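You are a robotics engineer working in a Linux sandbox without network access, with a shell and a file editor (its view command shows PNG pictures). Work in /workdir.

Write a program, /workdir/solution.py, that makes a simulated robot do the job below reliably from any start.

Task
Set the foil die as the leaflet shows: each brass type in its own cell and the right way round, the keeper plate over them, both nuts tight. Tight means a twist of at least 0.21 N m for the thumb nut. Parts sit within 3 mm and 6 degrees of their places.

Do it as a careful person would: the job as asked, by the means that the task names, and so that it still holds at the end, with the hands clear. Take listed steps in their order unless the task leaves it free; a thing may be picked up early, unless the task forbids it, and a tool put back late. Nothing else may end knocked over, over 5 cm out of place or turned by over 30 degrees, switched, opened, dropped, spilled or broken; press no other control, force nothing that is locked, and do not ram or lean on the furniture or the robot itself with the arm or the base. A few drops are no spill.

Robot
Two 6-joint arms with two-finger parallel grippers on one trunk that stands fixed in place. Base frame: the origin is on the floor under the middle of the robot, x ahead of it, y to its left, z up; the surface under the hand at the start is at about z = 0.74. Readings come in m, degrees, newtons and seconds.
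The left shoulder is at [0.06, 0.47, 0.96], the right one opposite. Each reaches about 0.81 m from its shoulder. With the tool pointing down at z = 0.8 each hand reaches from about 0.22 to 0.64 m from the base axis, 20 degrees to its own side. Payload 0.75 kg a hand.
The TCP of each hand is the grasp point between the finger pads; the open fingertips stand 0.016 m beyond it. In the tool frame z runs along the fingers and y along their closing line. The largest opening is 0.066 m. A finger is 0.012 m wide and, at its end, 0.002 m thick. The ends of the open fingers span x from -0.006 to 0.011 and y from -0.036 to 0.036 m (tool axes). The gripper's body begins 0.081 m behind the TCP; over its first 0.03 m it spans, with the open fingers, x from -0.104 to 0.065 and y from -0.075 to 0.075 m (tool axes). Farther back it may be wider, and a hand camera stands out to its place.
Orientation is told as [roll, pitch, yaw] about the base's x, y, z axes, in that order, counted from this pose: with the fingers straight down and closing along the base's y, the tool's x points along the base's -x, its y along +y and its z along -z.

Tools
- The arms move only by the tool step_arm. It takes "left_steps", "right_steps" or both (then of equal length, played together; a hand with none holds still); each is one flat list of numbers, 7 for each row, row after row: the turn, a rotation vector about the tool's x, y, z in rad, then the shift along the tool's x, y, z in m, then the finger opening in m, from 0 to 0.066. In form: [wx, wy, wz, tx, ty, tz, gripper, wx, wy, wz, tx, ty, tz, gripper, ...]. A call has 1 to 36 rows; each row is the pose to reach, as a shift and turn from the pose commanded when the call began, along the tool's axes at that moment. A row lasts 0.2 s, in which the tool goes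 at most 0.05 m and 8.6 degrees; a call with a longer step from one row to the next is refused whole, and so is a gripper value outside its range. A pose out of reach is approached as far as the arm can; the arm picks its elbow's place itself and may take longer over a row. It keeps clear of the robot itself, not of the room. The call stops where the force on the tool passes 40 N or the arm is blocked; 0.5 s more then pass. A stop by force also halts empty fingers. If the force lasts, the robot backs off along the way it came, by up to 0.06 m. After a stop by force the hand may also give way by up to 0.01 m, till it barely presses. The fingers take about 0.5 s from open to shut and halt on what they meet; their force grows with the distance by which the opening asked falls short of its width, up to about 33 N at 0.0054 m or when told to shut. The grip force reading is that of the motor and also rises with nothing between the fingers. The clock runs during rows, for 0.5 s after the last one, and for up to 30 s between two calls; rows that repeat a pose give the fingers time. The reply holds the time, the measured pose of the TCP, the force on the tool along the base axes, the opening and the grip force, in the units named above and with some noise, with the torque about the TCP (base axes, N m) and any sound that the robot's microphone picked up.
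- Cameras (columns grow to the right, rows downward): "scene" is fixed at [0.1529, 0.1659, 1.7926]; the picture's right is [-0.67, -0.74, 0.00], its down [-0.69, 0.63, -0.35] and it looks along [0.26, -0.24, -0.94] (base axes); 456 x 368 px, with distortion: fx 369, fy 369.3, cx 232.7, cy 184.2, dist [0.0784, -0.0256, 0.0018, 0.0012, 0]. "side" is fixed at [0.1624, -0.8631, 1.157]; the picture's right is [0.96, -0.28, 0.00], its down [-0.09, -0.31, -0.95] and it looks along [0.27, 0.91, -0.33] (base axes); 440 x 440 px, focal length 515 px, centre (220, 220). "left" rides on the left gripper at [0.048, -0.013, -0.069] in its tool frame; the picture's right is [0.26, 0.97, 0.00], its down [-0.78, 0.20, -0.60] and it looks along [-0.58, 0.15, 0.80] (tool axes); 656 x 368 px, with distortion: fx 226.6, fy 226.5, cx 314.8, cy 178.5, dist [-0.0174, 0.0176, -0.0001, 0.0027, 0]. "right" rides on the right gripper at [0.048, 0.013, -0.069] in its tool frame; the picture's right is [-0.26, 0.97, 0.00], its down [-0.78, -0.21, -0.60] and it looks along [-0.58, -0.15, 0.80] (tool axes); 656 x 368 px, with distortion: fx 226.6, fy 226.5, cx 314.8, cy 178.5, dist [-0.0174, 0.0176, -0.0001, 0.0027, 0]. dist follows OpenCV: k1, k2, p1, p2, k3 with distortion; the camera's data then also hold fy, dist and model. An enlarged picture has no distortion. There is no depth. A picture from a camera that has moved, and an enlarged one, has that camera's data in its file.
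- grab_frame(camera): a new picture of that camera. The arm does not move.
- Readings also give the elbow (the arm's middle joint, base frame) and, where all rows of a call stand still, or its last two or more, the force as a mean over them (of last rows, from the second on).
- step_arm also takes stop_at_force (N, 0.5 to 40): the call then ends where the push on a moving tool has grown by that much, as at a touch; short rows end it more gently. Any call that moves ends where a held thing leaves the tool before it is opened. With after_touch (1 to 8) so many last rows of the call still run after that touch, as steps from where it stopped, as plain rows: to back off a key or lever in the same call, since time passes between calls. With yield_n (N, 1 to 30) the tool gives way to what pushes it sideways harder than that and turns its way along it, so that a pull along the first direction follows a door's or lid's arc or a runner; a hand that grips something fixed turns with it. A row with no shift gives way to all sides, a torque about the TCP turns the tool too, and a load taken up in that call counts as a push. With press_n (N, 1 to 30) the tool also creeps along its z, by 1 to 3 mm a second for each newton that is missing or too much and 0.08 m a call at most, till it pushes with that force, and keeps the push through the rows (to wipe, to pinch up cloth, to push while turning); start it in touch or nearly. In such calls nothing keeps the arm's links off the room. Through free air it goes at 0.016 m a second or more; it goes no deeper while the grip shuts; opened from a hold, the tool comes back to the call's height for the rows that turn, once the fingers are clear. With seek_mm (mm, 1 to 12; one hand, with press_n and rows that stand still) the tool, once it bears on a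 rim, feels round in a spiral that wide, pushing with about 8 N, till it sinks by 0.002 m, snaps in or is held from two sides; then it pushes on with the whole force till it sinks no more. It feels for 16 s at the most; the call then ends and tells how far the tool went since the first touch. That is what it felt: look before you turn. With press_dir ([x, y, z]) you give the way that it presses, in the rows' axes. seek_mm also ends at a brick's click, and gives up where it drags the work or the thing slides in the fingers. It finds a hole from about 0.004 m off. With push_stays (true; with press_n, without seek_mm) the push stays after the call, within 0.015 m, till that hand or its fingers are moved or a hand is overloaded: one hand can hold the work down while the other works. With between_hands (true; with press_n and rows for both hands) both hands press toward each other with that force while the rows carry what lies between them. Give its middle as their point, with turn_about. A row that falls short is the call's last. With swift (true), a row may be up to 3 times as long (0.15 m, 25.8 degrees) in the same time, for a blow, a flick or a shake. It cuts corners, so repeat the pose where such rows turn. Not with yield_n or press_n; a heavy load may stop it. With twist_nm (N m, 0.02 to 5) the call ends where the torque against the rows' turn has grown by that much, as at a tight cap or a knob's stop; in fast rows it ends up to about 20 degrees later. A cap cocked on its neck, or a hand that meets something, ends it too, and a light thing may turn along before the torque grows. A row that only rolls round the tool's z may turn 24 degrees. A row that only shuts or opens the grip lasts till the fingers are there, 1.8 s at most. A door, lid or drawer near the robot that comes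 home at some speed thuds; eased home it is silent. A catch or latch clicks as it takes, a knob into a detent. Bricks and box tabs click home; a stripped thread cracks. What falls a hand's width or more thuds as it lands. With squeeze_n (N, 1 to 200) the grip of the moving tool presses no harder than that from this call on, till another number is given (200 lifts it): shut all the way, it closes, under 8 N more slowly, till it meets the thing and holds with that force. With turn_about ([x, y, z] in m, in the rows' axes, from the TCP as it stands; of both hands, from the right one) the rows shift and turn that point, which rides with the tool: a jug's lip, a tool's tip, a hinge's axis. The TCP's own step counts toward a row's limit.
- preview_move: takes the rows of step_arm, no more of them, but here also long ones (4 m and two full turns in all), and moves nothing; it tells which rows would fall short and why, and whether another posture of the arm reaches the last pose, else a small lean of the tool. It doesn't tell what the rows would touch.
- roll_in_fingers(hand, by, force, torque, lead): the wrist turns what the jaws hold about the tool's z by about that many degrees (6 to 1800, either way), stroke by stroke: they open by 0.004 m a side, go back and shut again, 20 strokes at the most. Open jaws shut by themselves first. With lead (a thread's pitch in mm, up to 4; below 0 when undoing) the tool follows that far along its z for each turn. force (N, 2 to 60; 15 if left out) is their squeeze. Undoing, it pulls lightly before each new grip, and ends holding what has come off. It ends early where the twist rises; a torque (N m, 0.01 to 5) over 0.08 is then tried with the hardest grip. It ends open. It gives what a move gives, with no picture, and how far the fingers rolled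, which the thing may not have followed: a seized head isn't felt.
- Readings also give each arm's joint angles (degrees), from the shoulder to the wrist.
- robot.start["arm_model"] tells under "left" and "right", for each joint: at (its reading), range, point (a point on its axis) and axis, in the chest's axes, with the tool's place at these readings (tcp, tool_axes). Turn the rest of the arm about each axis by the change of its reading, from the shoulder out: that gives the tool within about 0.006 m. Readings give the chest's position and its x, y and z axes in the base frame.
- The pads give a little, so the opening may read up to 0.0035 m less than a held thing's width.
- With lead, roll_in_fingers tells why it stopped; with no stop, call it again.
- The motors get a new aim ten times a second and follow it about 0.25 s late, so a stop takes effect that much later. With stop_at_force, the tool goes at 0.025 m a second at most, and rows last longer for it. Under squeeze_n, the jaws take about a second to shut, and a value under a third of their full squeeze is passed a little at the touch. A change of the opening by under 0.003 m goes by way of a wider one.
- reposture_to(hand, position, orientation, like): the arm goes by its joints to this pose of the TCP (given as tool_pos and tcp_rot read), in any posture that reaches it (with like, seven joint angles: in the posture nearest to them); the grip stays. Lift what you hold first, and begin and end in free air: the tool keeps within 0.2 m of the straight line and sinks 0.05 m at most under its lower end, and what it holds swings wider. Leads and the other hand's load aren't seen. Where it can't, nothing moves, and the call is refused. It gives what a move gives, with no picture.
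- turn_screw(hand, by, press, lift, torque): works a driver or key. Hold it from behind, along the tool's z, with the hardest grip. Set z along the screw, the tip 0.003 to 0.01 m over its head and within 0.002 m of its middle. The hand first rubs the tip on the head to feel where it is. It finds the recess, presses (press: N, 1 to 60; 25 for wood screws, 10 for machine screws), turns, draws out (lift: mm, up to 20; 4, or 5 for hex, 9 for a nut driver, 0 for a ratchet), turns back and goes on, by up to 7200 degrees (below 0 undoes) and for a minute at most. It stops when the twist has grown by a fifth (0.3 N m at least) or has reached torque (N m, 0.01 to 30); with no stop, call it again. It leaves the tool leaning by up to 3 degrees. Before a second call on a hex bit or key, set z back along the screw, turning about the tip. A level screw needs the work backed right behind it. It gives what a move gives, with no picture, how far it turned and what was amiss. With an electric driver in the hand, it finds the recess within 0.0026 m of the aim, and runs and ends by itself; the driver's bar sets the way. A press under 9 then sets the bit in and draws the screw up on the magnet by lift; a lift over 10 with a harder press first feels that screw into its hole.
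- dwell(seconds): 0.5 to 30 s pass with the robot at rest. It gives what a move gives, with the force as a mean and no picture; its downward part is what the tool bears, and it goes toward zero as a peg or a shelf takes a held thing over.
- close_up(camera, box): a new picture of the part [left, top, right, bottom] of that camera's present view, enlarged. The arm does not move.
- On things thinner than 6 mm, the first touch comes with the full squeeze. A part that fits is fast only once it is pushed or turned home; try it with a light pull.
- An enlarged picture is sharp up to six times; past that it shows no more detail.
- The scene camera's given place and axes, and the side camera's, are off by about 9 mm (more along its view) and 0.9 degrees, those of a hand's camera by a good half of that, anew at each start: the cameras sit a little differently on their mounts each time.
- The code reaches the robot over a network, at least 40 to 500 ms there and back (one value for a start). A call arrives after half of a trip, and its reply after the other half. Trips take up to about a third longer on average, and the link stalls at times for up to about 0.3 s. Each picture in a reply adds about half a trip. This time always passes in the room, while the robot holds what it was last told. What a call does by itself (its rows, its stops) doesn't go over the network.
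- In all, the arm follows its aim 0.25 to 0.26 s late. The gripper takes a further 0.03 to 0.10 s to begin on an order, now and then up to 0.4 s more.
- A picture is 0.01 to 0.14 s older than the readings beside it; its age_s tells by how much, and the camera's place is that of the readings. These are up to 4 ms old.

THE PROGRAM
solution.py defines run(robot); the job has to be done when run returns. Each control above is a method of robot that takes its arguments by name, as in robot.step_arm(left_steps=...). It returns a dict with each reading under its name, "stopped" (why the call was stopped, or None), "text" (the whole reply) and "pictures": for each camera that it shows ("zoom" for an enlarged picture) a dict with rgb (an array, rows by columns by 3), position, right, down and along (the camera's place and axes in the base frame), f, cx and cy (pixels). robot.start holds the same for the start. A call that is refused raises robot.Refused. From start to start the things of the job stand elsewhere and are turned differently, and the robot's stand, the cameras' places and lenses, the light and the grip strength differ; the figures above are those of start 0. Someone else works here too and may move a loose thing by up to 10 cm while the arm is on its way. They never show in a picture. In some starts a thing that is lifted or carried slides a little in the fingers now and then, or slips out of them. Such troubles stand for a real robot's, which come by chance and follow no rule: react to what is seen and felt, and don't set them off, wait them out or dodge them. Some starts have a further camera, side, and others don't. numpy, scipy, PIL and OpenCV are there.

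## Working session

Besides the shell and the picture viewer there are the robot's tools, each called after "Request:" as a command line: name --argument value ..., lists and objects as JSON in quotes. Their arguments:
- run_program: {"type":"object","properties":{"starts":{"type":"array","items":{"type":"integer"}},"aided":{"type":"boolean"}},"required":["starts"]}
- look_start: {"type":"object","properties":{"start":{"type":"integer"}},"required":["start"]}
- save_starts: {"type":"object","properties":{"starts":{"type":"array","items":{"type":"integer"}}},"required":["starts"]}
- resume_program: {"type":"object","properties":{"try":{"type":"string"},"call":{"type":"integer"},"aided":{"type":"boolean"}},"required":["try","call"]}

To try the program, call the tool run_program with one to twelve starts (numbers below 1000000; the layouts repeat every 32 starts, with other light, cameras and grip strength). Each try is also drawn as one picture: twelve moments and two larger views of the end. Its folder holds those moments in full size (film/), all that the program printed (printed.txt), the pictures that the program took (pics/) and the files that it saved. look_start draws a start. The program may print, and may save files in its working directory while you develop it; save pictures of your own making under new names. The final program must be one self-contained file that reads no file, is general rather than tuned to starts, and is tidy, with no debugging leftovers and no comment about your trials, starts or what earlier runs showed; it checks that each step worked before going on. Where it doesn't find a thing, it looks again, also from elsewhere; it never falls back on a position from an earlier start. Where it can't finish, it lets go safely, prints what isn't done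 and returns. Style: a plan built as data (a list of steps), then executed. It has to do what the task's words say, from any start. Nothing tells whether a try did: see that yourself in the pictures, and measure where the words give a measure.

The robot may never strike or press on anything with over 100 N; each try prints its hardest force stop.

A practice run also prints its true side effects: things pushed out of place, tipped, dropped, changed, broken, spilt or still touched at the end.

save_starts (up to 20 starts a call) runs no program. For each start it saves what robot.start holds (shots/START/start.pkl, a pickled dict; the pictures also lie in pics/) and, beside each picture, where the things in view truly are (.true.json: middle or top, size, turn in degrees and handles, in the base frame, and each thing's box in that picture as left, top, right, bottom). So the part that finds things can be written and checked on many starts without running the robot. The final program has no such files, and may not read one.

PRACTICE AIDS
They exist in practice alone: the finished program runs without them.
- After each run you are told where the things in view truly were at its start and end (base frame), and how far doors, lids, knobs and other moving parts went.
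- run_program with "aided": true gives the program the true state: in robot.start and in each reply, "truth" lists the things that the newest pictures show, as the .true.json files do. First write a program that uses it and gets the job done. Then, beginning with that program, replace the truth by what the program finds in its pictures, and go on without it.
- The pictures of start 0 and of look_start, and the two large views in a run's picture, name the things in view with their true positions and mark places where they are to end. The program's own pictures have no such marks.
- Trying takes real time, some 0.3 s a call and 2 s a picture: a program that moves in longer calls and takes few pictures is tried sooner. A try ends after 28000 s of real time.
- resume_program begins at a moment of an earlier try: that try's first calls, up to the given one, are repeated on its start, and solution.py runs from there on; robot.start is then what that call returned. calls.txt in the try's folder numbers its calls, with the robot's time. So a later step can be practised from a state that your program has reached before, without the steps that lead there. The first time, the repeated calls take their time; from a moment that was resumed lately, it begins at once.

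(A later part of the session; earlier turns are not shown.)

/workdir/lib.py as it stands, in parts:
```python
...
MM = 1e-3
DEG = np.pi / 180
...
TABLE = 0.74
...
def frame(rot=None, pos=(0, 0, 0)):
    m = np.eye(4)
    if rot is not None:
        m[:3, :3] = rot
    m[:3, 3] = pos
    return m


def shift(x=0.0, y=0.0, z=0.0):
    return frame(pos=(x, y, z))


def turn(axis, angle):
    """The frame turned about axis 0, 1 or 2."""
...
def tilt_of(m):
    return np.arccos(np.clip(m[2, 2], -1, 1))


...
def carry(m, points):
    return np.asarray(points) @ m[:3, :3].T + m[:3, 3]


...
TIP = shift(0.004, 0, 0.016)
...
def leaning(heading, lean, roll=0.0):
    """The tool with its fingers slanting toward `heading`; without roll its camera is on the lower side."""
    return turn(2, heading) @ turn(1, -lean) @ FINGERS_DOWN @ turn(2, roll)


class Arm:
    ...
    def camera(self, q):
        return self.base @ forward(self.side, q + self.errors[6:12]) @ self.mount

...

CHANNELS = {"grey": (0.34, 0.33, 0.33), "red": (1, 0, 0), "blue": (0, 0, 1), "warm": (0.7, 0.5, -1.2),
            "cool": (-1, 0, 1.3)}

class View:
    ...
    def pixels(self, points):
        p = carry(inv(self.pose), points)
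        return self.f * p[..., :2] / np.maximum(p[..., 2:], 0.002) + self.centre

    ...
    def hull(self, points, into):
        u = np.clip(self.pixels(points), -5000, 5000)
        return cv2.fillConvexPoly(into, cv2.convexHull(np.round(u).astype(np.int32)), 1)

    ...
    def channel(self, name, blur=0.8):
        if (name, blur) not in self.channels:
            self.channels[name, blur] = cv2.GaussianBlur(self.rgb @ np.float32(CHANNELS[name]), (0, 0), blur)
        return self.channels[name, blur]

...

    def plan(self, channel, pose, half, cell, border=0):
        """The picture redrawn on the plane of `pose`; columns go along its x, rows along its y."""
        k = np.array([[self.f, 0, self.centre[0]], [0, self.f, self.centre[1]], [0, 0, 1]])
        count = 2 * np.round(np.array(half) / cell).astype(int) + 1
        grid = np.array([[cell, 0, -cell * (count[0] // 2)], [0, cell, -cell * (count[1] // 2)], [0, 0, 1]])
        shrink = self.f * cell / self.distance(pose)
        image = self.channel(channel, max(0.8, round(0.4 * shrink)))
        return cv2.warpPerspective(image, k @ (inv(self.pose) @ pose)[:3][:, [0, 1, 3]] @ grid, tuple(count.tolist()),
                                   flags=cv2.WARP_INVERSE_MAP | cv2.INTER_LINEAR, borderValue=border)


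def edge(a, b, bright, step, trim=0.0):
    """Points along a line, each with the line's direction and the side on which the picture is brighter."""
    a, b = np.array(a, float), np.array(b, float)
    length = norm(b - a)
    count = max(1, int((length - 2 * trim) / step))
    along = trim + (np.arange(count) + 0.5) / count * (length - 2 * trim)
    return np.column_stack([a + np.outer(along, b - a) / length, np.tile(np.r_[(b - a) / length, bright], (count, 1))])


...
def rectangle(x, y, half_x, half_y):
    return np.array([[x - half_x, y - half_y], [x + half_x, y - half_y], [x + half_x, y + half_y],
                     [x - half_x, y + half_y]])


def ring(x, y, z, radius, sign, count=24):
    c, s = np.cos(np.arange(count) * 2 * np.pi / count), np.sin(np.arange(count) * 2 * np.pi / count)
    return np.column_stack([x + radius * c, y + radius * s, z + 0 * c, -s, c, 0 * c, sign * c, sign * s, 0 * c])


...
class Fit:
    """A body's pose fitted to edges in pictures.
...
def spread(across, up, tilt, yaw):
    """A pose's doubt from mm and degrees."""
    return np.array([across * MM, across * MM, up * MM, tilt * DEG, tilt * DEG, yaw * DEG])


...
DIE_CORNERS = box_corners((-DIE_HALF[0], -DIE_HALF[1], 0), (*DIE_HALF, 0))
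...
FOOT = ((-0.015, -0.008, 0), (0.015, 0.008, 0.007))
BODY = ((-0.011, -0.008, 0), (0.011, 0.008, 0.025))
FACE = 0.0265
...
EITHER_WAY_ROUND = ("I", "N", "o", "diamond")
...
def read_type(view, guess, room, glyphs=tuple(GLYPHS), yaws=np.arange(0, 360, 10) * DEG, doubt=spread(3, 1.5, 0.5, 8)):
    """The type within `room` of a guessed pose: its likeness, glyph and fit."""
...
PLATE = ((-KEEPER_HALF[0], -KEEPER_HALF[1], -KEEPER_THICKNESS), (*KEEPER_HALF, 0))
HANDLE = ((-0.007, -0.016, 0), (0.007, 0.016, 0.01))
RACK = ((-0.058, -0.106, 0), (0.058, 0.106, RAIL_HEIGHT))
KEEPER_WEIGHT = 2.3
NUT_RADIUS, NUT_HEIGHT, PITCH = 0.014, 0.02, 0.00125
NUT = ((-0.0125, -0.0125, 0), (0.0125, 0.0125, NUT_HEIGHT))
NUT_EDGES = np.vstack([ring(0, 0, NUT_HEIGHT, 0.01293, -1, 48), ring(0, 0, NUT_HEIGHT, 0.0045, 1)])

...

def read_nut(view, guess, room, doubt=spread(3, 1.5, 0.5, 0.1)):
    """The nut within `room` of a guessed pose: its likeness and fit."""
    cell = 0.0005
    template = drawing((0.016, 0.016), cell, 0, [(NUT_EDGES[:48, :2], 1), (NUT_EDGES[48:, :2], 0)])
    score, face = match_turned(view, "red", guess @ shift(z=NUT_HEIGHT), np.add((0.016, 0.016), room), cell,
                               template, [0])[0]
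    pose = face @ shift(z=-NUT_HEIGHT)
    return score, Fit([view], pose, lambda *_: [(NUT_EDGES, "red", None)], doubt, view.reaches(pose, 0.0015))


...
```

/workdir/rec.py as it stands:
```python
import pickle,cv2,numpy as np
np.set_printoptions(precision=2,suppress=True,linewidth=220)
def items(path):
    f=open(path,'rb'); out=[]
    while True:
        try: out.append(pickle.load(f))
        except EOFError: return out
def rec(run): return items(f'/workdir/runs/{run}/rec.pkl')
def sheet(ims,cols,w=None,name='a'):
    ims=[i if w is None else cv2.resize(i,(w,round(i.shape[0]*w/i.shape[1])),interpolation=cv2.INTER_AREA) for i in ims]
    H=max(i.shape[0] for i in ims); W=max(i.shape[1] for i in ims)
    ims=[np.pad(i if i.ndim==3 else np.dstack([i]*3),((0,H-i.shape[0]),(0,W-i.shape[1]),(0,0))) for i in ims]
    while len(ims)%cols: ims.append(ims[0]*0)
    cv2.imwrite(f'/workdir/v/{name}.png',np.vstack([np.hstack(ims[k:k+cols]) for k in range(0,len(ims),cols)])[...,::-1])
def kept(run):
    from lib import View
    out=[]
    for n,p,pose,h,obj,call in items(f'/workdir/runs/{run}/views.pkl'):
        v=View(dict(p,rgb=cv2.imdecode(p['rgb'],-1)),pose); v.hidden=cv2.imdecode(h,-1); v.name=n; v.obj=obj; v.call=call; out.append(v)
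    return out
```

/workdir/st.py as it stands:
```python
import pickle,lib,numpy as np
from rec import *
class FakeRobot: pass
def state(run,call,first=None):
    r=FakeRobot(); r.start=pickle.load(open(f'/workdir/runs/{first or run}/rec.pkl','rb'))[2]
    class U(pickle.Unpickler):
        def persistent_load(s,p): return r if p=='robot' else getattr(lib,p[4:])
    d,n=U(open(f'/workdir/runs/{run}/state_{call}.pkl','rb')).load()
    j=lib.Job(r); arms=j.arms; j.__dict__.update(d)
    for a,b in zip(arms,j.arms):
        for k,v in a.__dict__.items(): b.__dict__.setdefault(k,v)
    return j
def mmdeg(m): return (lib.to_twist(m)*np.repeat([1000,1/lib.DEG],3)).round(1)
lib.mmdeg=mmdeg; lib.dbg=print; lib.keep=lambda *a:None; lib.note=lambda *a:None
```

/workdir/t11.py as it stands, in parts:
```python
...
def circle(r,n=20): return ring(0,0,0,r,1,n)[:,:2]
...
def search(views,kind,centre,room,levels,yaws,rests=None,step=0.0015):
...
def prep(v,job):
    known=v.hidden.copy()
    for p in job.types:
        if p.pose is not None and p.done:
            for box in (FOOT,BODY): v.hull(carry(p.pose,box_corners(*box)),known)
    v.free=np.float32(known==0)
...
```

View /workdir/v/a.png

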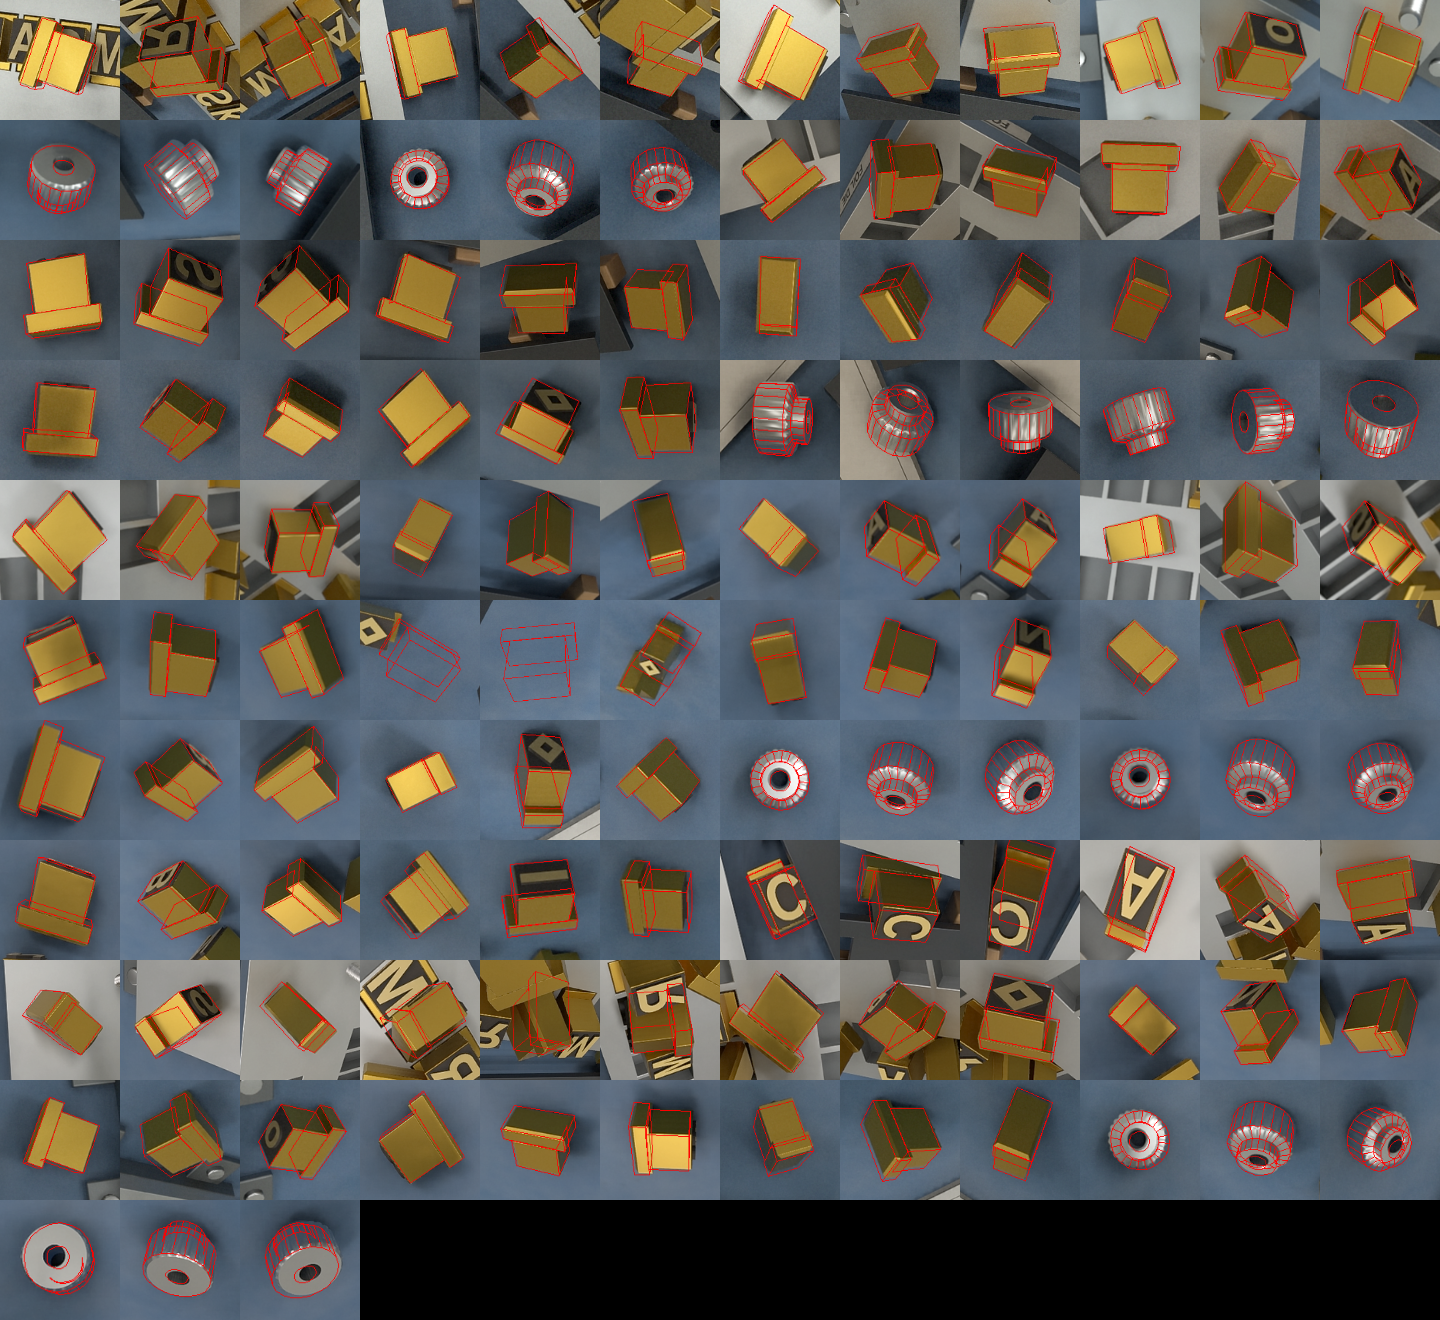

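```bash
cd /workdir && cat > t12.py <<'E'
from t11 import *
for run,call in (('031_start42',359),('031_start43',305),('031_start44',288),('031_start46',287)):
    job=state(run,call)
    V=[v for v in kept(run) if v.name.startswith('round')]
    off=np.array({'42':(4.7,4,0),'43':(7.3,3.5,0),'44':(2,-15,0),'46':(12.7,-11.7,0)}[run[-2:]])*MM
    for k in range(0,len(V),3):
        vs=V[k:k+3]; o=vs[0].obj; kind='type' if 'type' in o['name'] else 'nut'
        for v in vs: prep(v,job)
        c=np.array(o['centre'])+off; out=[]
        for kk in ('type','nut'):
            for views,room in ((vs,0.02),(vs[:1],0.03)):
                r=search(views,kk,c+(0.006,-0.005,0),room,TABLE+np.arange(0,0.04,0.0035),np.arange(0,360,15)*DEG)[0]
                out.append((round(r[0]/len(views)),round(r[1],2)))
        print(run[-2:],o['name'][:10].ljust(10),str(o['tilt']).rjust(3),round(o['centre'][2],3),'type',out[:2],'nut',out[2:])
E
time python3 t12.py
```

```text
42 letter r t  90 0.785 type [(53, np.float32(0.77)), (64, np.float32(1.04))] nut [(18, np.float32(0.29)), (33, np.float32(0.43))]
42 diamond ty  90 0.748 type [(88, np.float32(1.19)), (92, np.float32(1.62))] nut [(26, np.float32(0.35)), (47, np.float32(0.57))]
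42 letter n t  90 0.766 type [(154, np.float32(1.79)), (154, np.float32(1.56))] nut [(32, np.float32(0.41)), (52, np.float32(0.49))]
42 letter o t  90 0.766 type [(150, np.float32(2.07)), (143, np.float32(2.09))] nut [(43, np.float32(0.55)), (44, np.float32(0.49))]
42 thumb nut   46 0.753 type [(-17, np.float32(-0.02)), (14, np.float32(0.31))] nut [(56, np.float32(0.57)), (36, np.float32(0.54))]
42 thumb nut  180 0.75 type [(-21, np.float32(-0.07)), (19, np.float32(0.38))] nut [(43, np.float32(0.48)), (50, np.float32(0.7))]
43 letter r t  90 0.766 type [(132, np.float32(1.63)), (130, np.float32(1.26))] nut [(45, np.float32(0.5)), (69, np.float32(0.74))]
43 letter a t  90 0.766 type [(146, np.float32(1.72)), (136, np.float32(2.1))] nut [(44, np.float32(0.5)), (59, np.float32(0.52))]
43 letter s t  90 0.748 type [(91, np.float32(1.13)), (84, np.float32(1.42))] nut [(29, np.float32(0.47)), (48, np.float32(0.58))]
43 letter k t  90 0.748 type [(119, np.float32(1.58)), (107, np.float32(1.31))] nut [(35, np.float32(0.43)), (58, np.float32(0.62))]
43 letter n t 180 0.754 type [(83, np.float32(1.0)), (81, np.float32(1.51))] nut [(35, np.float32(0.41)), (52, np.float32(0.6))]
43 letter o t 103 0.753 type [(90, np.float32(1.12)), (64, np.float32(0.76))] nut [(32, np.float32(0.49)), (49, np.float32(0.5))]
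43 figure eig  90 0.748 type [(127, np.float32(1.48)), (70, np.float32(1.2))] nut [(31, np.float32(0.42)), (53, np.float32(0.66))]
43 diamond ty  90 0.748 type [(109, np.float32(1.26)), (85, np.float32(1.02))] nut [(42, np.float32(0.47)), (57, np.float32(0.53))]
43 thumb nut   90 0.754 type [(-21, np.float32(-0.03)), (4, np.float32(0.18))] nut [(49, np.float32(0.55)), (65, np.float32(0.63))]
43 thumb nut   90 0.754 type [(-12, np.float32(-0.02)), (16, np.float32(0.33))] nut [(42, np.float32(0.51)), (34, np.float32(0.38))]
44 letter r t   0 0.764 type [(23, np.float32(0.38)), (45, np.float32(0.55))] nut [(20, np.float32(0.36)), (44, np.float32(0.4))]
44 letter i t  90 0.766 type [(143, np.float32(1.56)), (153, np.float32(1.5))] nut [(36, np.float32(0.4)), (52, np.float32(0.49))]
44 letter m t   0 0.764 type [(24, np.float32(0.39)), (54, np.float32(0.64))] nut [(29, np.float32(0.36)), (58, np.float32(0.51))]
44 letter c t 103 0.753 type [(84, np.float32(1.25)), (56, np.float32(0.98))] nut [(32, np.float32(0.41)), (38, np.float32(0.41))]
44 letter a t 103 0.753 type [(85, np.float32(1.07)), (56, np.float32(0.83))] nut [(36, np.float32(0.54)), (41, np.float32(0.49))]
44 letter s t 103 0.772 type [(143, np.float32(1.65)), (104, np.float32(1.73))] nut [(41, np.float32(0.41)), (64, np.float32(0.75))]
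44 letter k t  90 0.748 type [(102, np.float32(1.52)), (86, np.float32(1.11))] nut [(24, np.float32(0.35)), (57, np.float32(0.57))]
44 diamond ty   0 0.754 type [(-19, np.float32(-0.06)), (43, np.float32(0.69))] nut [(7, np.float32(0.22)), (40, np.float32(0.51))]
44 letter n t 103 0.753 type [(97, np.float32(1.39)), (51, np.float32(0.82))] nut [(37, np.float32(0.49)), (46, np.float32(0.57))]
44 letter o t 103 0.753 type [(85, np.float32(1.13)), (57, np.float32(0.63))] nut [(31, np.float32(0.41)), (49, np.float32(0.43))]
44 figure eig  90 0.748 type [(90, np.float32(1.05)), (71, np.float32(1.06))] nut [(35, np.float32(0.41)), (64, np.float32(0.73))]
44 diamond ty 103 0.753 type [(97, np.float32(1.26)), (81, np.float32(1.27))] nut [(39, np.float32(0.46)), (49, np.float32(0.54))]
44 thumb nut  180 0.75 type [(-20, np.float32(-0.08)), (23, np.float32(0.44))] nut [(31, np.float32(0.39)), (43, np.float32(0.79))]
44 thumb nut  180 0.75 type [(-19, np.float32(-0.06)), (24, np.float32(0.35))] nut [(41, np.float32(0.46)), (64, np.float32(0.95))]
46 letter b t  90 0.748 type [(129, np.float32(1.55)), (80, np.float32(1.25))] nut [(44, np.float32(0.54)), (57, np.float32(0.63))]
46 letter r t   0 0.764 type [(30, np.float32(0.44)), (71, np.float32(1.05))] nut [(23, np.float32(0.32)), (50, np.float32(0.42))]
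46 letter i t  90 0.748 type [(109, np.float32(1.41)), (106, np.float32(1.28))] nut [(43, np.float32(0.5)), (55, np.float32(0.47))]
46 letter m t   7 0.764 type [(51, np.float32(0.8)), (68, np.float32(1.57))] nut [(22, np.float32(0.32)), (62, np.float32(0.69))]
46 letter c t   0 0.754 type [(58, np.float32(0.76)), (44, np.float32(0.55))] nut [(37, np.float32(0.46)), (56, np.float32(0.52))]
46 letter a t   0 0.772 type [(104, np.float32(1.24)), (79, np.float32(1.21))] nut [(40, np.float32(0.43)), (62, np.float32(0.55))]
46 letter s t 103 0.772 type [(127, np.float32(1.52)), (124, np.float32(1.07))] nut [(45, np.float32(0.42)), (50, np.float32(0.43))]
46 letter k t 102 0.768 type [(44, np.float32(0.71)), (75, np.float32(1.1))] nut [(16, np.float32(0.28)), (32, np.float32(0.38))]
46 diamond ty  90 0.766 type [(105, np.float32(1.28)), (119, np.float32(1.66))] nut [(36, np.float32(0.42)), (46, np.float32(0.56))]
46 letter n t 103 0.753 type [(114, np.float32(1.38)), (71, np.float32(0.93))] nut [(43, np.float32(0.48)), (55, np.float32(0.44))]
46 letter o t  90 0.748 type [(114, np.float32(1.32)), (90, np.float32(1.07))] nut [(30, np.float32(0.41)), (47, np.float32(0.48))]
46 figure eig  90 0.748 type [(114, np.float32(1.52)), (90, np.float32(1.02))] nut [(29, np.float32(0.4)), (66, np.float32(0.58))]
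46 diamond ty 103 0.753 type [(81, np.float32(1.21)), (38, np.float32(0.64))] nut [(27, np.float32(0.43)), (37, np.float32(0.48))]
46 thumb nut  180 0.75 type [(-21, np.float32(-0.08)), (23, np.float32(0.41))] nut [(30, np.float32(0.48)), (45, np.float32(0.6))]
46 thumb nut    0 0.75 type [(-17, np.float32(-0.03)), (21, np.float32(0.34))] nut [(51, np.float32(0.71)), (55, np.float32(0.84))]
real	1m56.127s
user	1m54.917s
sys	0m0.371s
```

```bash
cd /workdir && python3 - <<'E'
import glob,re,numpy as np
np.set_printoptions(precision=2,suppress=True,linewidth=200)
for key in ('seated','down ','slide','home '):
    rows=[]
    for f in sorted(glob.glob('runs/024_*/log.txt')+glob.glob('runs/031_*/log.txt')):
        if '99' in f or 't45' in f: continue
        for l in open(f):
            if l.startswith(key):
                l=l[len(key):]
                if key=='seated': l=l.split(None,1)[1]
                rows.append([float(x) for x in re.findall(r'-?\d+\.?\d*',l)][:9])
    a=np.array(rows); print(key,len(a)); print(np.percentile(a,[0,2,10,50,90,98,100],axis=0))
E
grep -h "laid\|release" runs/0[12]*/log.txt | head; grep -h "^die [0-9]" runs/024*/log.txt | awk '{print $3}' | sort -n | uniq -c | tr '\n' ' '; grep -h misfit runs/024*/log.txt runs/031*/log.txt | cut -c1-80
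```

```text
seated 89
[[  0.23  13.     0.07  -4.8   -1.5   -1.1   -1.7   -0.6   -1.1 ]
 [  0.95  61.76   0.38  -0.62  -0.92  -0.85  -1.27  -0.42  -1.02]
 [  0.97  70.     0.43  -0.4   -0.5   -0.5   -0.7   -0.2   -0.5 ]
 [  0.98 102.     0.52   0.     0.1   -0.1   -0.1    0.1   -0.1 ]
 [  0.99 149.6    0.65   0.62   0.72   0.42   1.     0.2    0.2 ]
 [  0.99 165.16   0.7    0.8    1.6    0.72   1.32   0.32   0.4 ]
 [  0.99 188.     0.79   0.9    4.6    1.2    2.4    0.4    0.5 ]]
down  91
[[ -0.7   -3.1    3.5   -7.6   -4.5   -0.6  -19.8  -16.2    1.  ]
 [ -0.32  -2.18   3.68  -7.26  -4.5   -0.42 -15.56 -13.34   1.96]
 [ -0.1   -0.9    4.2   -6.9   -4.4   -0.3  -12.8   -8.1    2.3 ]
 [  0.8    1.1    6.2    7.    -4.    -0.1   -4.1   -1.1    3.9 ]
 [  2.7    2.3    8.2    7.3   -3.7    0.2    1.4    5.9    6.6 ]
 [  3.22   2.9    9.1    7.4   -3.6    0.32   3.64  11.32   8.56]
 [  3.4    3.3    9.2    7.5   -3.3    0.6    3.9   12.4   10.6 ]]
slide 91
[[ -1.    -1.2    2.7   -7.7   -4.8   -0.8    3.   -19.8  -10.1 ]
 [ -0.92  -1.02   3.56  -7.62  -4.7   -0.5    3.84 -17.48  -8.44]
 [ -0.6   -0.5    4.1   -7.4   -4.6   -0.3    9.   -15.1   -7.9 ]
 [ -0.2    0.6    5.2    7.4   -4.4   -0.1   14.9   11.    -6.4 ]
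 [  0.2    1.     6.7    7.6   -4.1    0.2   19.    16.1   -5.3 ]
 [  0.5    1.22   7.9    7.6   -4.08   0.34  20.52  17.72  -4.42]
 [  1.9    1.4    7.9    7.7   -3.9    0.5   20.7   20.7   -3.1 ]]
home  91
[[ -0.9   -1.2   -1.1   -0.2   -0.7   -0.5  -23.4  -23.3    0.5 ]
 [ -0.82  -1.02  -0.94  -0.2   -0.62  -0.4  -21.32 -20.32   1.48]
 [ -0.5   -0.6   -0.6   -0.1   -0.4   -0.3  -17.   -14.4    2.  ]
 [  0.     0.6   -0.1    0.1   -0.1    0.   -13.8  -10.1    3.3 ]
 [  0.6    1.1    0.4    0.3    0.1    0.2   -8.2   13.4    4.5 ]
 [  1.44   1.62   5.22   0.4    0.2    0.3   -5.48  16.74   4.92]
 [  1.9    2.2    8.5    0.5    0.2    0.4   -5.3   17.5    5.1 ]]
== call 464 laid t 1281.5 real 284
release 0.002 [-0.3  1.   3.4 -0.3 -0.1  0.3]
laid 87 0.43 [0.7 0.7 1.  0.1 0.3 0. ]
      1 0.64       2 0.69       1 0.72       1 0.77       1 0.78       4 0.79       2 0.8       5 0.81       7 0.82       7 0.83       4 0.84       8 0.85       4 0.86      11 0.87       6 0.88       4 0.89       4 0.9       3 0.91       4 0.92       1 0.93       1 0.96 misfit [1.36 0.71 2.09 1.48 1.01 1.5  0.8  1.67 1.59 1.14] [-11.19  -4.15  -0.03
misfit [0.97 0.88 0.89 1.38 3.59 5.56 1.5  1.13 1.39 1.44] [-8.98 -6.92  0.43 -0
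misfit [2.31 1.17 1.4  2.06 2.27 1.43 2.59 1.29 1.55 3.02] [ 0.21  0.61  0.38 -0
misfit [0.41 0.9  0.78 0.72 1.15 1.15 1.4  2.02 1.2  1.  ] [-4.71 -0.31 -1.72  0
misfit [1.04 1.57 1.25 0.71 1.72 1.14 1.34 2.5  1.31 2.01] [  1.45 -17.06   1.06
misfit [0.89 0.68 1.35 2.11 1.87 1.08 2.14 1.76 1.97 1.24] [  7.16 -18.32   0.48
misfit [0.92 0.84 0.76 1.16 1.63 0.28 1.47 0.93 1.71 1.69] [ 3.83  5.85 -2.   -0
misfit [1.34 0.69 1.62 1.09 1.15 1.75 1.29 1.2  2.2  1.76] [23.56  2.79  0.11  0
misfit [0.83 0.94 0.74 0.88 1.37 1.17 1.61 0.99 1.42 1.41] [-22.65   2.6    0.54
misfit [1.02 0.78 1.45 1.45 1.03 1.72 0.64 0.45 1.4  1.24] [-32.58   5.28  -0.96
misfit [1.73 1.27 1.53 1.78 0.57 1.69 0.93 1.83 1.89 1.61] [-17.27   4.72  -0.27
misfit [1.   1.06 0.69 1.54 1.88 1.04 1.73 1.8  0.76 1.67] [-9.99 10.06 -0.47 -0
misfit [1.05 1.18 0.4  1.87 1.32 1.31 1.13 2.19 1.74 1.47] [ 11.99 -15.22  -0.34
misfit [0.41 1.08 1.48 1.47 1.13 1.29 0.38 1.4  1.92 1.76] [  4.73 -12.31  -0.26
misfit [1.16 0.76 1.88 0.75 1.23 2.17 1.26 0.9  0.83 1.24] [-25.34  11.72  -0.65
misfit [1.25 1.33 1.35 1.83 1.49 1.44 1.49 1.45 1.27 1.87] [-12.57 -10.92  -0.62
misfit [2.14 2.13 2.12 5.73 3.16 2.63 2.34 2.96 2.07 2.19] [ 11.22  -1.32   3.7 
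misfit [0.76 0.63 1.64 0.27 1.36 0.64 0.77 0.64 1.61 1.42] [ 0.49  4.64 -0.11 -0
misfit [45.11  1.31  1.06  1.17  0.56  1.42  1.2   0.83  1.89  0.93] [  2.07   2
misfit [1.27 1.37 0.95 2.02 1.35 1.64 1.58 2.28 1.75 1.05] [10.    3.88  0.39 -0
misfit [1.37 0.71 1.18 0.45 0.93 0.91 1.72 1.52 0.97 1.32] [ 3.95 -8.22  0.42  0
misfit [1.02 0.77 1.43 1.41 2.83 1.15 2.45 1.64 0.97 1.45] [ 3.56 -6.11  0.28 -0
misfit [0.88 0.95 1.46 1.02 2.25 1.25 0.86 1.45 0.98 1.33] [  3.61 -20.66  -0.73
misfit [1.08 1.3  1.94 1.54 2.75 1.97 2.63 2.12 0.73 2.5 ] [10.1   0.94  0.39  0
misfit [0.76 0.87 0.96 1.09 0.86 1.63 1.29 1.94 1.51 1.06] [  4.5  -14.62  -1.54
misfit [1.03 0.67 0.95 1.51 0.9  0.89 1.74 1.09 0.95 1.22] [ 2.24 -9.96  0.67 -0
```

```bash
cd /workdir && python3 - <<'E'
import re
p='src/30_view.py'; s=open(p).read()
old=s[s.index("    def plan(self"):s.index("def edge(a, b")]
new='''    def redraw(self, image, pose, half, cell, border=0):
        """An image of this view's size redrawn on the plane of `pose`; columns go along its x, rows along its y."""
        k = np.array([[self.f, 0, self.centre[0]], [0, self.f, self.centre[1]], [0, 0, 1]])
        count = 2 * np.round(np.array(half) / cell).astype(int) + 1
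        grid = np.array([[cell, 0, -cell * (count[0] // 2)], [0, cell, -cell * (count[1] // 2)], [0, 0, 1]])
        return cv2.warpPerspective(image, k @ (inv(self.pose) @ pose)[:3][:, [0, 1, 3]] @ grid, tuple(count.tolist()),
                                   flags=cv2.WARP_INVERSE_MAP | cv2.INTER_LINEAR, borderValue=border)

    def plan(self, channel, pose, half, cell, border=0):
        blur = max(0.8, round(0.4 * self.f * cell / self.distance(pose)))
        return self.redraw(self.channel(channel, blur), pose, half, cell, border)

    def facing(self, point):
        """The plane through a point that faces the camera."""
        z = (self.pose[:3, 3] - point) / norm(self.pose[:3, 3] - point)
        x = np.cross(self.pose[:3, 1], z)
        x /= norm(x)
        return frame(np.column_stack([x, np.cross(z, x), z]), point)


'''
s=s.replace(old,new)
s=s.replace('''CHANNELS = {"grey": (0.34, 0.33, 0.33), "red": (1, 0, 0), "blue": (0, 0, 1), "warm": (0.7, 0.5, -1.2),
            "cool": (-1, 0, 1.3)}''','''CHANNELS = {"grey": (0.34, 0.33, 0.33), "red": (1, 0, 0), "green": (0, 1, 0), "blue": (0, 0, 1),
            "warm": (0.7, 0.5, -1.2), "cool": (-1, 0, 1.3)}''')
open(p,'w').write(s)
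E
cat > src/48_parts.py <<'E'
# ---------------------------------------------------------------- the loose parts

Grip = collections.namedtuple("Grip", "hold width lean")
MIDDLE = (0, 0, 0.012)


def make_grip(height, heading, lean, width):
    """The fingertips 2 mm past a point on the part's axis; angles in degrees."""
    return Grip(shift(z=height) @ leaning(heading * DEG, lean * DEG) @ shift(z=0.002) @ inv(TIP), width, lean * DEG)


def solid(*sections):
    """The faces of a convex body from its level sections (outline, height), the lowest first."""
    loops = [np.column_stack([corners, np.full(len(corners), z)]) for corners, z in sections]
    walls = [np.array([a[k - 1], a[k], b[k], b[k - 1]]) for a, b in zip(loops, loops[1:]) for k in range(len(a))]
    return [loops[0][::-1], *walls, loops[-1]]


def disc(radius):
    return ring(0, 0, 0, radius, 1, 20)[:, :2]


def brassness(red, green, blue):
    return np.clip(((green - blue) / (green + blue + 10) - 0.2) / 0.15, -1, 1)


class Part:
    """A loose thing: where it was last seen, and whether it is in its place.

    Each kind gives the boxes that it fills, its grips, and the turns about its axis that leave it the same. Small parts
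    also give their faces (lower body, upper body), how they can come to rest, and how else they may be put down.
    """

    boxes, grips, spins, weight = [], [], [np.eye(4)], 0.0
    bodies, rests, releases = [], [], []

    def __init__(self, name):
        self.name, self.pose, self.done = name, None, False
        self.points = np.array([point for low, high in self.boxes for point in itertools.product(
            *(np.linspace(a, b, int((b - a) / 0.025) + 2) for a, b in zip(low, high)))])

    def upright(self):
        return tilt_of(self.pose) < 25 * DEG

    def footing(self, pose):
        """The point under the part's middle, level with its lowest point."""
        return np.r_[carry(pose, MIDDLE)[:2], carry(pose, np.vstack(sum(self.bodies, [])))[:, 2].min()]

    def attitudes(self, tilts, step):
        """The part resting on the origin with these tilts, turned by every `step` degrees."""
        return [turn(2, yaw * DEG) @ frame(pos=-self.footing(tilt)) @ tilt for tilt in tilts for yaw in range(0, 360, step)]


class Type(Part):
    boxes = [FOOT, BODY, ((-0.009, -0.007, 0.02), (0.009, 0.007, FACE))]
    leans = [-42, -28, -14, 0, 12, 22, 29, 35, 42, *range(50, 311, 10)]
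    grips = [make_grip(0.016, heading, (lean + 180) % 360 - 180, 0.022 if heading % 180 else 0.016)
             for heading, lean in itertools.product((90, -90, 0, 180), leans) if not (heading % 180 and 80 < lean < 280)]
    bodies = [solid(*((rectangle(0, 0, *box[1][:2]), z) for _, _, z in box)) for box in (FOOT, BODY)]
    rests = [np.eye(4), turn(0, 90 * DEG), turn(1, 103 * DEG), turn(0, np.pi)]
    releases = [turn(axis, sign * tilt * DEG) for axis, tilt in ((0, 15), (1, 18), (0, 90), (1, 103)) for sign in (1, -1)]
    colour = staticmethod(brassness)

    def coloured(self, face, mirrored):
        return face is not self.bodies[1][-1]

    def read(self, view, pose, room, held=False):
        options = ((0,), spread(2, 2, 3, 2)) if held else ()
        score, _, fit = read_type(view, pose, room, (self.name,), *options)
        if self.name in EITHER_WAY_ROUND and fit.pose[:3, 0] @ pose[:3, 0] < 0:
            fit.pose = fit.pose @ turn(2, np.pi)
        return score, fit


class Nut(Part):
    boxes = [NUT]
    grips = [make_grip(0.0125, 0, lean, 2 * NUT_RADIUS) for lean in range(-170, 181, 10)]
    spins = [turn(2, yaw * DEG) for yaw in range(0, 360, 30)]
    bodies = [solid((disc(0.0088), 0), (disc(0.0088), 0.0055)) + solid((disc(NUT_HOLE), 0))[:1],
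              solid((disc(0.0088), 0.0055), (disc(NUT_RADIUS), 0.0075), (disc(0.0138), NUT_HEIGHT))
              + solid((disc(NUT_HOLE), NUT_HEIGHT))[1:]]
    rests = [turn(1, tilt * DEG) for tilt in (0, 46, 90, 180)]
    releases = [turn(1, tilt * DEG) for tilt in (15, 90)]

    @staticmethod
    def colour(red, green, blue):
        grey = np.clip((0.12 - (blue - red) / (blue + red + 10)) / 0.08, -1, 1)
        return np.minimum(np.minimum(grey, -brassness(red, green, blue)), np.clip(red / 25 - 3, -1, 1))

    def coloured(self, face, mirrored):
        """Bright steel shows grey where it mirrors the ceiling."""
        return mirrored[2] > 0

    def read(self, view, pose, room, held=False):
        return read_nut(view, pose, room, spread(2, 2, 3, 0.1) if held else spread(3, 1.5, 0.5, 0.1))


class Keeper(Part):
    boxes, weight = [PLATE, HANDLE], 2.3
    grips = [make_grip(0.0065, 0, lean, 0.032) for lean in (18, 24, 30, 34, 38, 42, 45)]

    def read(self, view, pose, room, held=False):
        fit = Fit([view], pose, keeper_model, spread(2, 2, 2, 1) if held else spread(room / MM / 3, 2, 0.5, 2),
                  (12, 8, 5, 3, 2))
        return 2 * fit.share, fit


# ---------------------------------------------------------------- finding a part that lies anyhow

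def grain(image, soft):
    """The direction of an image's edges, the same for a rise and a fall; steps well under `soft` count little."""
    across, down = (cv2.Sobel(image, cv2.CV_32F, k, 1 - k).reshape(*image.shape[:2], -1) / 8 for k in (1, 0))
    strength = (across ** 2 + down ** 2).sum(2) + soft ** 2
    return np.dstack([(across ** 2 - down ** 2).sum(2) / strength, (2 * across * down).sum(2) / strength])


def halved(*layers):
    return cv2.GaussianBlur(np.float32(np.dstack(layers)), (0, 0), 1.2)[::2, ::2]


def portrait(view, plane, part, pose):
    """The grain and colour that a part at this pose would show, in mm on a plane that faces the camera."""
    image, eye, distance = np.zeros((105, 105, 2), np.float32), (inv(pose) @ view.pose)[:3, 3], view.distance(plane)
    onto = inv(plane) @ pose
    for body in part.bodies[::1 if eye[2] > 0.0065 else -1]:
        corners = np.array([face[:3] for face in body])
        normals = np.cross(corners[:, 1] - corners[:, 0], corners[:, 2] - corners[:, 1])
        normals /= norm(normals, axis=1)[:, None]
        rays = corners[:, 0] - eye
        slopes = (normals * rays).sum(1)
        mirrored = (rays - 2 * slopes[:, None] * normals) @ pose[:3, :3].T
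        for k in np.flatnonzero(slopes < 0):
            points = carry(onto, body[k])
            at = points[:, :2] * distance / (distance - points[:, 2:]) / (MM / 2) + 52
            cv2.fillConvexPoly(image, np.round(at * 16).astype(np.int32),
                               (1.0 + 7 * k % 11, float(part.coloured(body[k], mirrored[k]))), shift=4)
    return halved(grain(image[..., 0].copy(), 0.1), image[..., 1])


def evidence(view, plane, part, half, known):
    """The grain and the part's colour in a picture; where known things of that colour lie, they say little."""
    taken = np.zeros_like(view.hidden)
    for points in known:
        view.hull(points, taken)
    free, shown = (cv2.erode(view.redraw(np.float32(mask == 0), plane, (half, half), MM / 2), np.ones((5, 5)))
                   for mask in (taken, view.hidden))
    rgb = [view.plan(channel, plane, (half, half), MM / 2) for channel in ("red", "green", "blue")]
    return halved(grain(np.log(np.dstack(rgb) + 10), 0.05) * ((0.4 + 0.6 * free) * shown)[..., None],
                  0.1 * np.minimum(part.colour(*rgb), 0.1 + 0.9 * free) * shown)


def match_part(views, part, place, attitudes, room, levels, known):
    """The score and pose of the best match among these attitudes, within `room` of a place and on these levels."""
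    steps = np.linspace(-room, room, 2 * int(room / 0.0015) + 3)
    places = np.array(list(itertools.product(place[0] + steps, place[1] + steps, levels)))
    sights = []
    for view in views:
        plane = view.facing(place + MIDDLE)
        points = carry(inv(plane), places + MIDDLE)
        at = np.round(points[:, :2] / (1 - points[:, 2:] / view.distance(plane)) / MM).astype(int)
        sights.append((view, plane, at + abs(at).max(), evidence(view, plane, part, (abs(at).max() + 26) * MM, known)))
    best = -np.inf, None
    for attitude in attitudes:
        scores = 0
        for view, plane, at, picture in sights:
            template = portrait(view, plane, part, frame(pos=place) @ attitude)
            match = cv2.dilate(cv2.matchTemplate(picture, template, cv2.TM_CCORR), np.ones((3, 3)))
            scores += (match[at[:, 1], at[:, 0]] - 0.15 * np.square(template[..., :2]).sum()) / len(views)
        if scores.max() > best[0]:
            best = scores.max(), frame(pos=places[scores.argmax()]) @ attitude
    return best


def search_part(views, part, place, room, known):
    """The score and pose of a small part that rests near a place, on the mat or on something."""
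    levels = TABLE + np.arange(0, 0.04, 0.0035)
    for room, step in ((room, 15), (0.009, 10), (0.004, 5)):
        score, pose = match_part(views, part, place, part.attitudes(part.rests, step), room, levels, known)
        place = part.footing(pose)
    return score, pose


E
python3 - <<'E'
p='/workdir/src/47_keeper_nut.py'; s=open(p).read()
s=s.replace("KEEPER_WEIGHT = 2.3\n","").replace("NUT_RADIUS, NUT_HEIGHT, PITCH = 0.014, 0.02, 0.00125","NUT_RADIUS, NUT_HOLE, NUT_HEIGHT, PITCH = 0.014, 0.0045, 0.02, 0.00125").replace("ring(0, 0, NUT_HEIGHT, 0.0045, 1)","ring(0, 0, NUT_HEIGHT, NUT_HOLE, 1)").replace("def read_nut(view, guess, room, doubt=spread(3, 1.5, 0.5, 0.1)):","def read_nut(view, guess, room, doubt):")
open(p,'w').write(s)
E
cat src/10*.py src/20*.py src/30*.py src/40*.py src/45*.py src/47*.py src/48*.py > lib2.py
cat > t13.py <<'E'
import sys,time
from st import *
import lib2
from lib import *
run,call=sys.argv[1],int(sys.argv[2])
job=state(run,call)
V=[v for v in kept(run) if v.name.startswith('round')]
for v in V: v.__class__=lib2.View
off=np.array({'42':(4.7,4,0),'43':(7.3,3.5,0),'44':(2,-15,0),'46':(12.7,-11.7,0)}[run[-2:]])*MM
rng=np.random.default_rng(1)
for k in range(0,len(V),3):
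    vs=V[k:k+3]; o=vs[0].obj
    c=np.array(o['centre'])+off; out=[]
    for part in (lib2.Type('A'),lib2.Nut('nut')):
        known=[carry(p.pose,p.points) for p in job.types if p.done] if part.name=='A' else [carry(job.die,DIE_CORNERS)]
        t=time.time(); d=rng.uniform(-.015,.015,2)
        s,pose=lib2.search_part(vs,part,np.r_[c[:2]+d,TABLE+0.01],0.03,known)
        out.append((part.name,round(s),round(tilt_of(pose)/DEG),((carry(pose,(0,0,.012))-c)*1000).round().tolist(),round(time.time()-t)))
    print(run[-2:],o['name'][:10].ljust(10),str(o['tilt']).rjust(3),round(o['centre'][2],3),*out)
E
nproc; time (for a in "031_start42 359" "031_start43 305" "031_start44 288" "031_start46 287"; do OMP_NUM_THREADS=1 python3 t13.py $a > "v/o_${a##* }.txt" 2>&1 & done; wait); cat v/o_*.txt
```

```text
2
46 letter b t  90 0.748 ('A', 163, 90, [-1.0, 1.0, 0.0], 8) ('nut', 12, 90, [-2.0, 3.0, 6.0], 9)
46 letter r t   0 0.764 ('A', 126, 90, [-31.0, 3.0, 1.0], 7) ('nut', -3, 90, [8.0, -16.0, 25.0], 9)
46 letter i t  90 0.748 ('A', 141, 90, [-1.0, 0.0, 0.0], 8) ('nut', 17, 90, [-4.0, -0.0, 6.0], 9)
46 letter m t   7 0.764 ('A', 52, 103, [-1.0, -19.0, 4.0], 7) ('nut', -1, 0, [-30.0, 0.0, -12.0], 8)
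46 letter c t   0 0.754 ('A', 94, 0, [-1.0, -1.0, 1.0], 8) ('nut', 18, 90, [-0.0, -0.0, 3.0], 9)
46 letter a t   0 0.772 ('A', 104, 0, [-1.0, -1.0, 1.0], 7) ('nut', -3, 90, [20.0, 9.0, -1.0], 7)
46 letter s t 103 0.772 ('A', 130, 103, [-2.0, -0.0, -1.0], 5) ('nut', 1, 0, [21.0, 10.0, 4.0], 4)
46 letter k t 102 0.768 ('A', 126, 90, [-33.0, -19.0, -3.0], 4) ('nut', -2, 90, [19.0, -23.0, 0.0], 6)
46 diamond ty  90 0.766 ('A', 103, 90, [1.0, 1.0, -1.0], 5) ('nut', -1, 0, [-22.0, -18.0, -14.0], 6)
46 letter n t 103 0.753 ('A', 146, 103, [-1.0, -1.0, 1.0], 6) ('nut', 11, 90, [-1.0, -2.0, 1.0], 7)
46 letter o t  90 0.748 ('A', 151, 90, [-1.0, 2.0, 0.0], 5) ('nut', 8, 90, [-32.0, -10.0, 27.0], 3)
46 figure eig  90 0.748 ('A', 152, 90, [-1.0, -1.0, 0.0], 4) ('nut', 9, 90, [3.0, 3.0, 6.0], 4)
46 diamond ty 103 0.753 ('A', 124, 103, [-3.0, 1.0, 1.0], 4) ('nut', 41, 46, [47.0, 12.0, 26.0], 4)
46 thumb nut  180 0.75 ('A', 9, 0, [-9.0, 52.0, 5.0], 3) ('nut', 55, 180, [-1.0, 1.0, -2.0], 4)
46 thumb nut    0 0.75 ('A', -15, 0, [-4.0, 1.0, 2.0], 4) ('nut', 102, 0, [-2.0, -2.0, 2.0], 5)
44 letter r t   0 0.764 ('A', 143, 90, [-41.0, 12.0, 1.0], 7) ('nut', 3, 90, [2.0, 37.0, 4.0], 9)
44 letter i t  90 0.766 ('A', 139, 90, [-1.0, 0.0, -1.0], 7) ('nut', -1, 0, [-19.0, -24.0, -14.0], 9)
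44 letter m t   0 0.764 ('A', 24, 0, [0.0, 0.0, -2.0], 7) ('nut', 1, 90, [-2.0, -0.0, 4.0], 8)
44 letter c t 103 0.753 ('A', 124, 103, [-1.0, -1.0, 1.0], 8) ('nut', 3, 90, [4.0, -0.0, 1.0], 8)
44 letter a t 103 0.753 ('A', 123, 103, [-2.0, 1.0, 1.0], 8) ('nut', 19, 90, [-6.0, 0.0, 1.0], 9)
44 letter s t 103 0.772 ('A', 129, 103, [0.0, -1.0, -1.0], 7) ('nut', 6, 46, [-26.0, 5.0, -14.0], 9)
44 letter k t  90 0.748 ('A', 152, 90, [-0.0, 1.0, 0.0], 7) ('nut', 6, 46, [-3.0, 5.0, 7.0], 6)
44 diamond ty   0 0.754 ('A', -26, 0, [4.0, -2.0, 33.0], 6) ('nut', -20, 46, [5.0, 13.0, 36.0], 6)
44 letter n t 103 0.753 ('A', 123, 103, [-3.0, -0.0, 1.0], 6) ('nut', 11, 46, [-4.0, 3.0, 2.0], 5)
44 letter o t 103 0.753 ('A', 136, 103, [2.0, -1.0, 1.0], 6) ('nut', 6, 90, [5.0, -0.0, 4.0], 6)
44 figure eig  90 0.748 ('A', 154, 90, [-4.0, -2.0, 0.0], 4) ('nut', 12, 90, [-4.0, -6.0, 6.0], 4)
44 diamond ty 103 0.753 ('A', 129, 103, [2.0, -2.0, 1.0], 4) ('nut', 43, 46, [35.0, -17.0, 23.0], 4)
44 thumb nut  180 0.75 ('A', -17, 0, [4.0, 4.0, 2.0], 4) ('nut', 59, 180, [4.0, -0.0, -2.0], 4)
44 thumb nut  180 0.75 ('A', -16, 0, [-8.0, 2.0, 2.0], 4) ('nut', 64, 180, [-5.0, -3.0, -2.0], 5)
43 letter r t  90 0.766 ('A', 149, 90, [-1.0, -1.0, -1.0], 7) ('nut', 3, 46, [-24.0, 47.0, 27.0], 7)
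43 letter a t  90 0.766 ('A', 149, 90, [0.0, -1.0, -1.0], 7) ('nut', -1, 46, [-12.0, -24.0, -11.0], 9)
43 letter s t  90 0.748 ('A', 146, 90, [-1.0, -1.0, 0.0], 8) ('nut', 5, 46, [39.0, -6.0, 17.0], 8)
43 letter k t  90 0.748 ('A', 149, 90, [-1.0, 0.0, 0.0], 8) ('nut', -3, 90, [-33.0, -23.0, 44.0], 8)
43 letter n t 180 0.754 ('A', 144, 180, [-1.0, -0.0, -1.0], 6) ('nut', 11, 46, [-0.0, 0.0, 18.0], 8)
43 letter o t 103 0.753 ('A', 140, 103, [0.0, 2.0, 1.0], 9) ('nut', 3, 90, [1.0, -0.0, 1.0], 10)
43 figure eig  90 0.748 ('A', 157, 90, [1.0, -0.0, 0.0], 7) ('nut', 9, 90, [-2.0, 3.0, 6.0], 7)
43 diamond ty  90 0.748 ('A', 149, 90, [-2.0, -0.0, 0.0], 5) ('nut', 11, 90, [-5.0, 0.0, 6.0], 6)
43 thumb nut   90 0.754 ('A', -12, 0, [27.0, 34.0, 8.0], 6) ('nut', 81, 90, [1.0, 1.0, 0.0], 7)
43 thumb nut   90 0.754 ('A', 2, 0, [-13.0, 44.0, 15.0], 4) ('nut', 93, 90, [2.0, -0.0, 0.0], 6)
42 letter r t  90 0.785 ('A', 53, 90, [-1.0, -1.0, 1.0], 7) ('nut', 1, 0, [-28.0, 10.0, -30.0], 10)
42 diamond ty  90 0.748 ('A', 121, 90, [-1.0, -2.0, 0.0], 8) ('nut', -14, 90, [7.0, -33.0, 6.0], 9)
42 letter n t  90 0.766 ('A', 161, 90, [-1.0, -1.0, -1.0], 7) ('nut', 9, 0, [-25.0, -13.0, -14.0], 9)
42 letter o t  90 0.766 ('A', 141, 90, [-1.0, 0.0, -1.0], 7) ('nut', 6, 90, [-0.0, 27.0, -12.0], 9)
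42 thumb nut   46 0.753 ('A', -15, 0, [-1.0, -7.0, 2.0], 8) ('nut', 91, 46, [-2.0, -0.0, 2.0], 10)
42 thumb nut  180 0.75 ('A', -18, 0, [-2.0, -2.0, 2.0], 8) ('nut', 67, 180, [-2.0, -1.0, -2.0], 9)
real	2m59.777s
user	5m53.438s
sys	0m0.874s
```

```bash
cd /workdir && cat > t14.py <<'E'
from st import *
from lib import *
job=state('031_start44',288)
V=[v for v in kept('031_start44') if v.name.startswith('round')]
ims=[]
for v in V:
    o=v.obj
    if o['tilt']==0 and 'diamond' in o['name']:
        print(o,v.pose[:3,3]); im=v.rgb.copy(); u=v.pixels(np.array(o['centre'])); cv2.circle(im,tuple(u.astype(int).tolist()),5,(255,0,0),2); ims.append(im)
print([(p.name,(p.pose[:3,3]*1000).round()) for p in job.types if p.pose is not None])
sheet(ims,3,500)
E
python3 t14.py
```

```text
{'name': 'diamond type', 'centre': [0.413, 0.136, 0.754], 'size': [0.016, 0.03, 0.027], 'yaw': -70.0, 'tilt': 0, 'foot_top_z': [0.74, 0.767]} [0.41 0.16 0.91]
{'name': 'diamond type', 'centre': [0.413, 0.136, 0.754], 'size': [0.016, 0.03, 0.027], 'yaw': -70.0, 'tilt': 0, 'foot_top_z': [0.74, 0.767]} [0.43 0.04 0.87]
{'name': 'diamond type', 'centre': [0.413, 0.136, 0.754], 'size': [0.016, 0.03, 0.027], 'yaw': -70.0, 'tilt': 0, 'foot_top_z': [0.74, 0.767]} [0.31 0.12 0.86]
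[('M', array([ 508., -125.,  750.])), ('R', array([ 507., -165.,  750.])), ('B', array([ 507., -186.,  750.])), ('diamond', array([419., 122., 740.]))]
```

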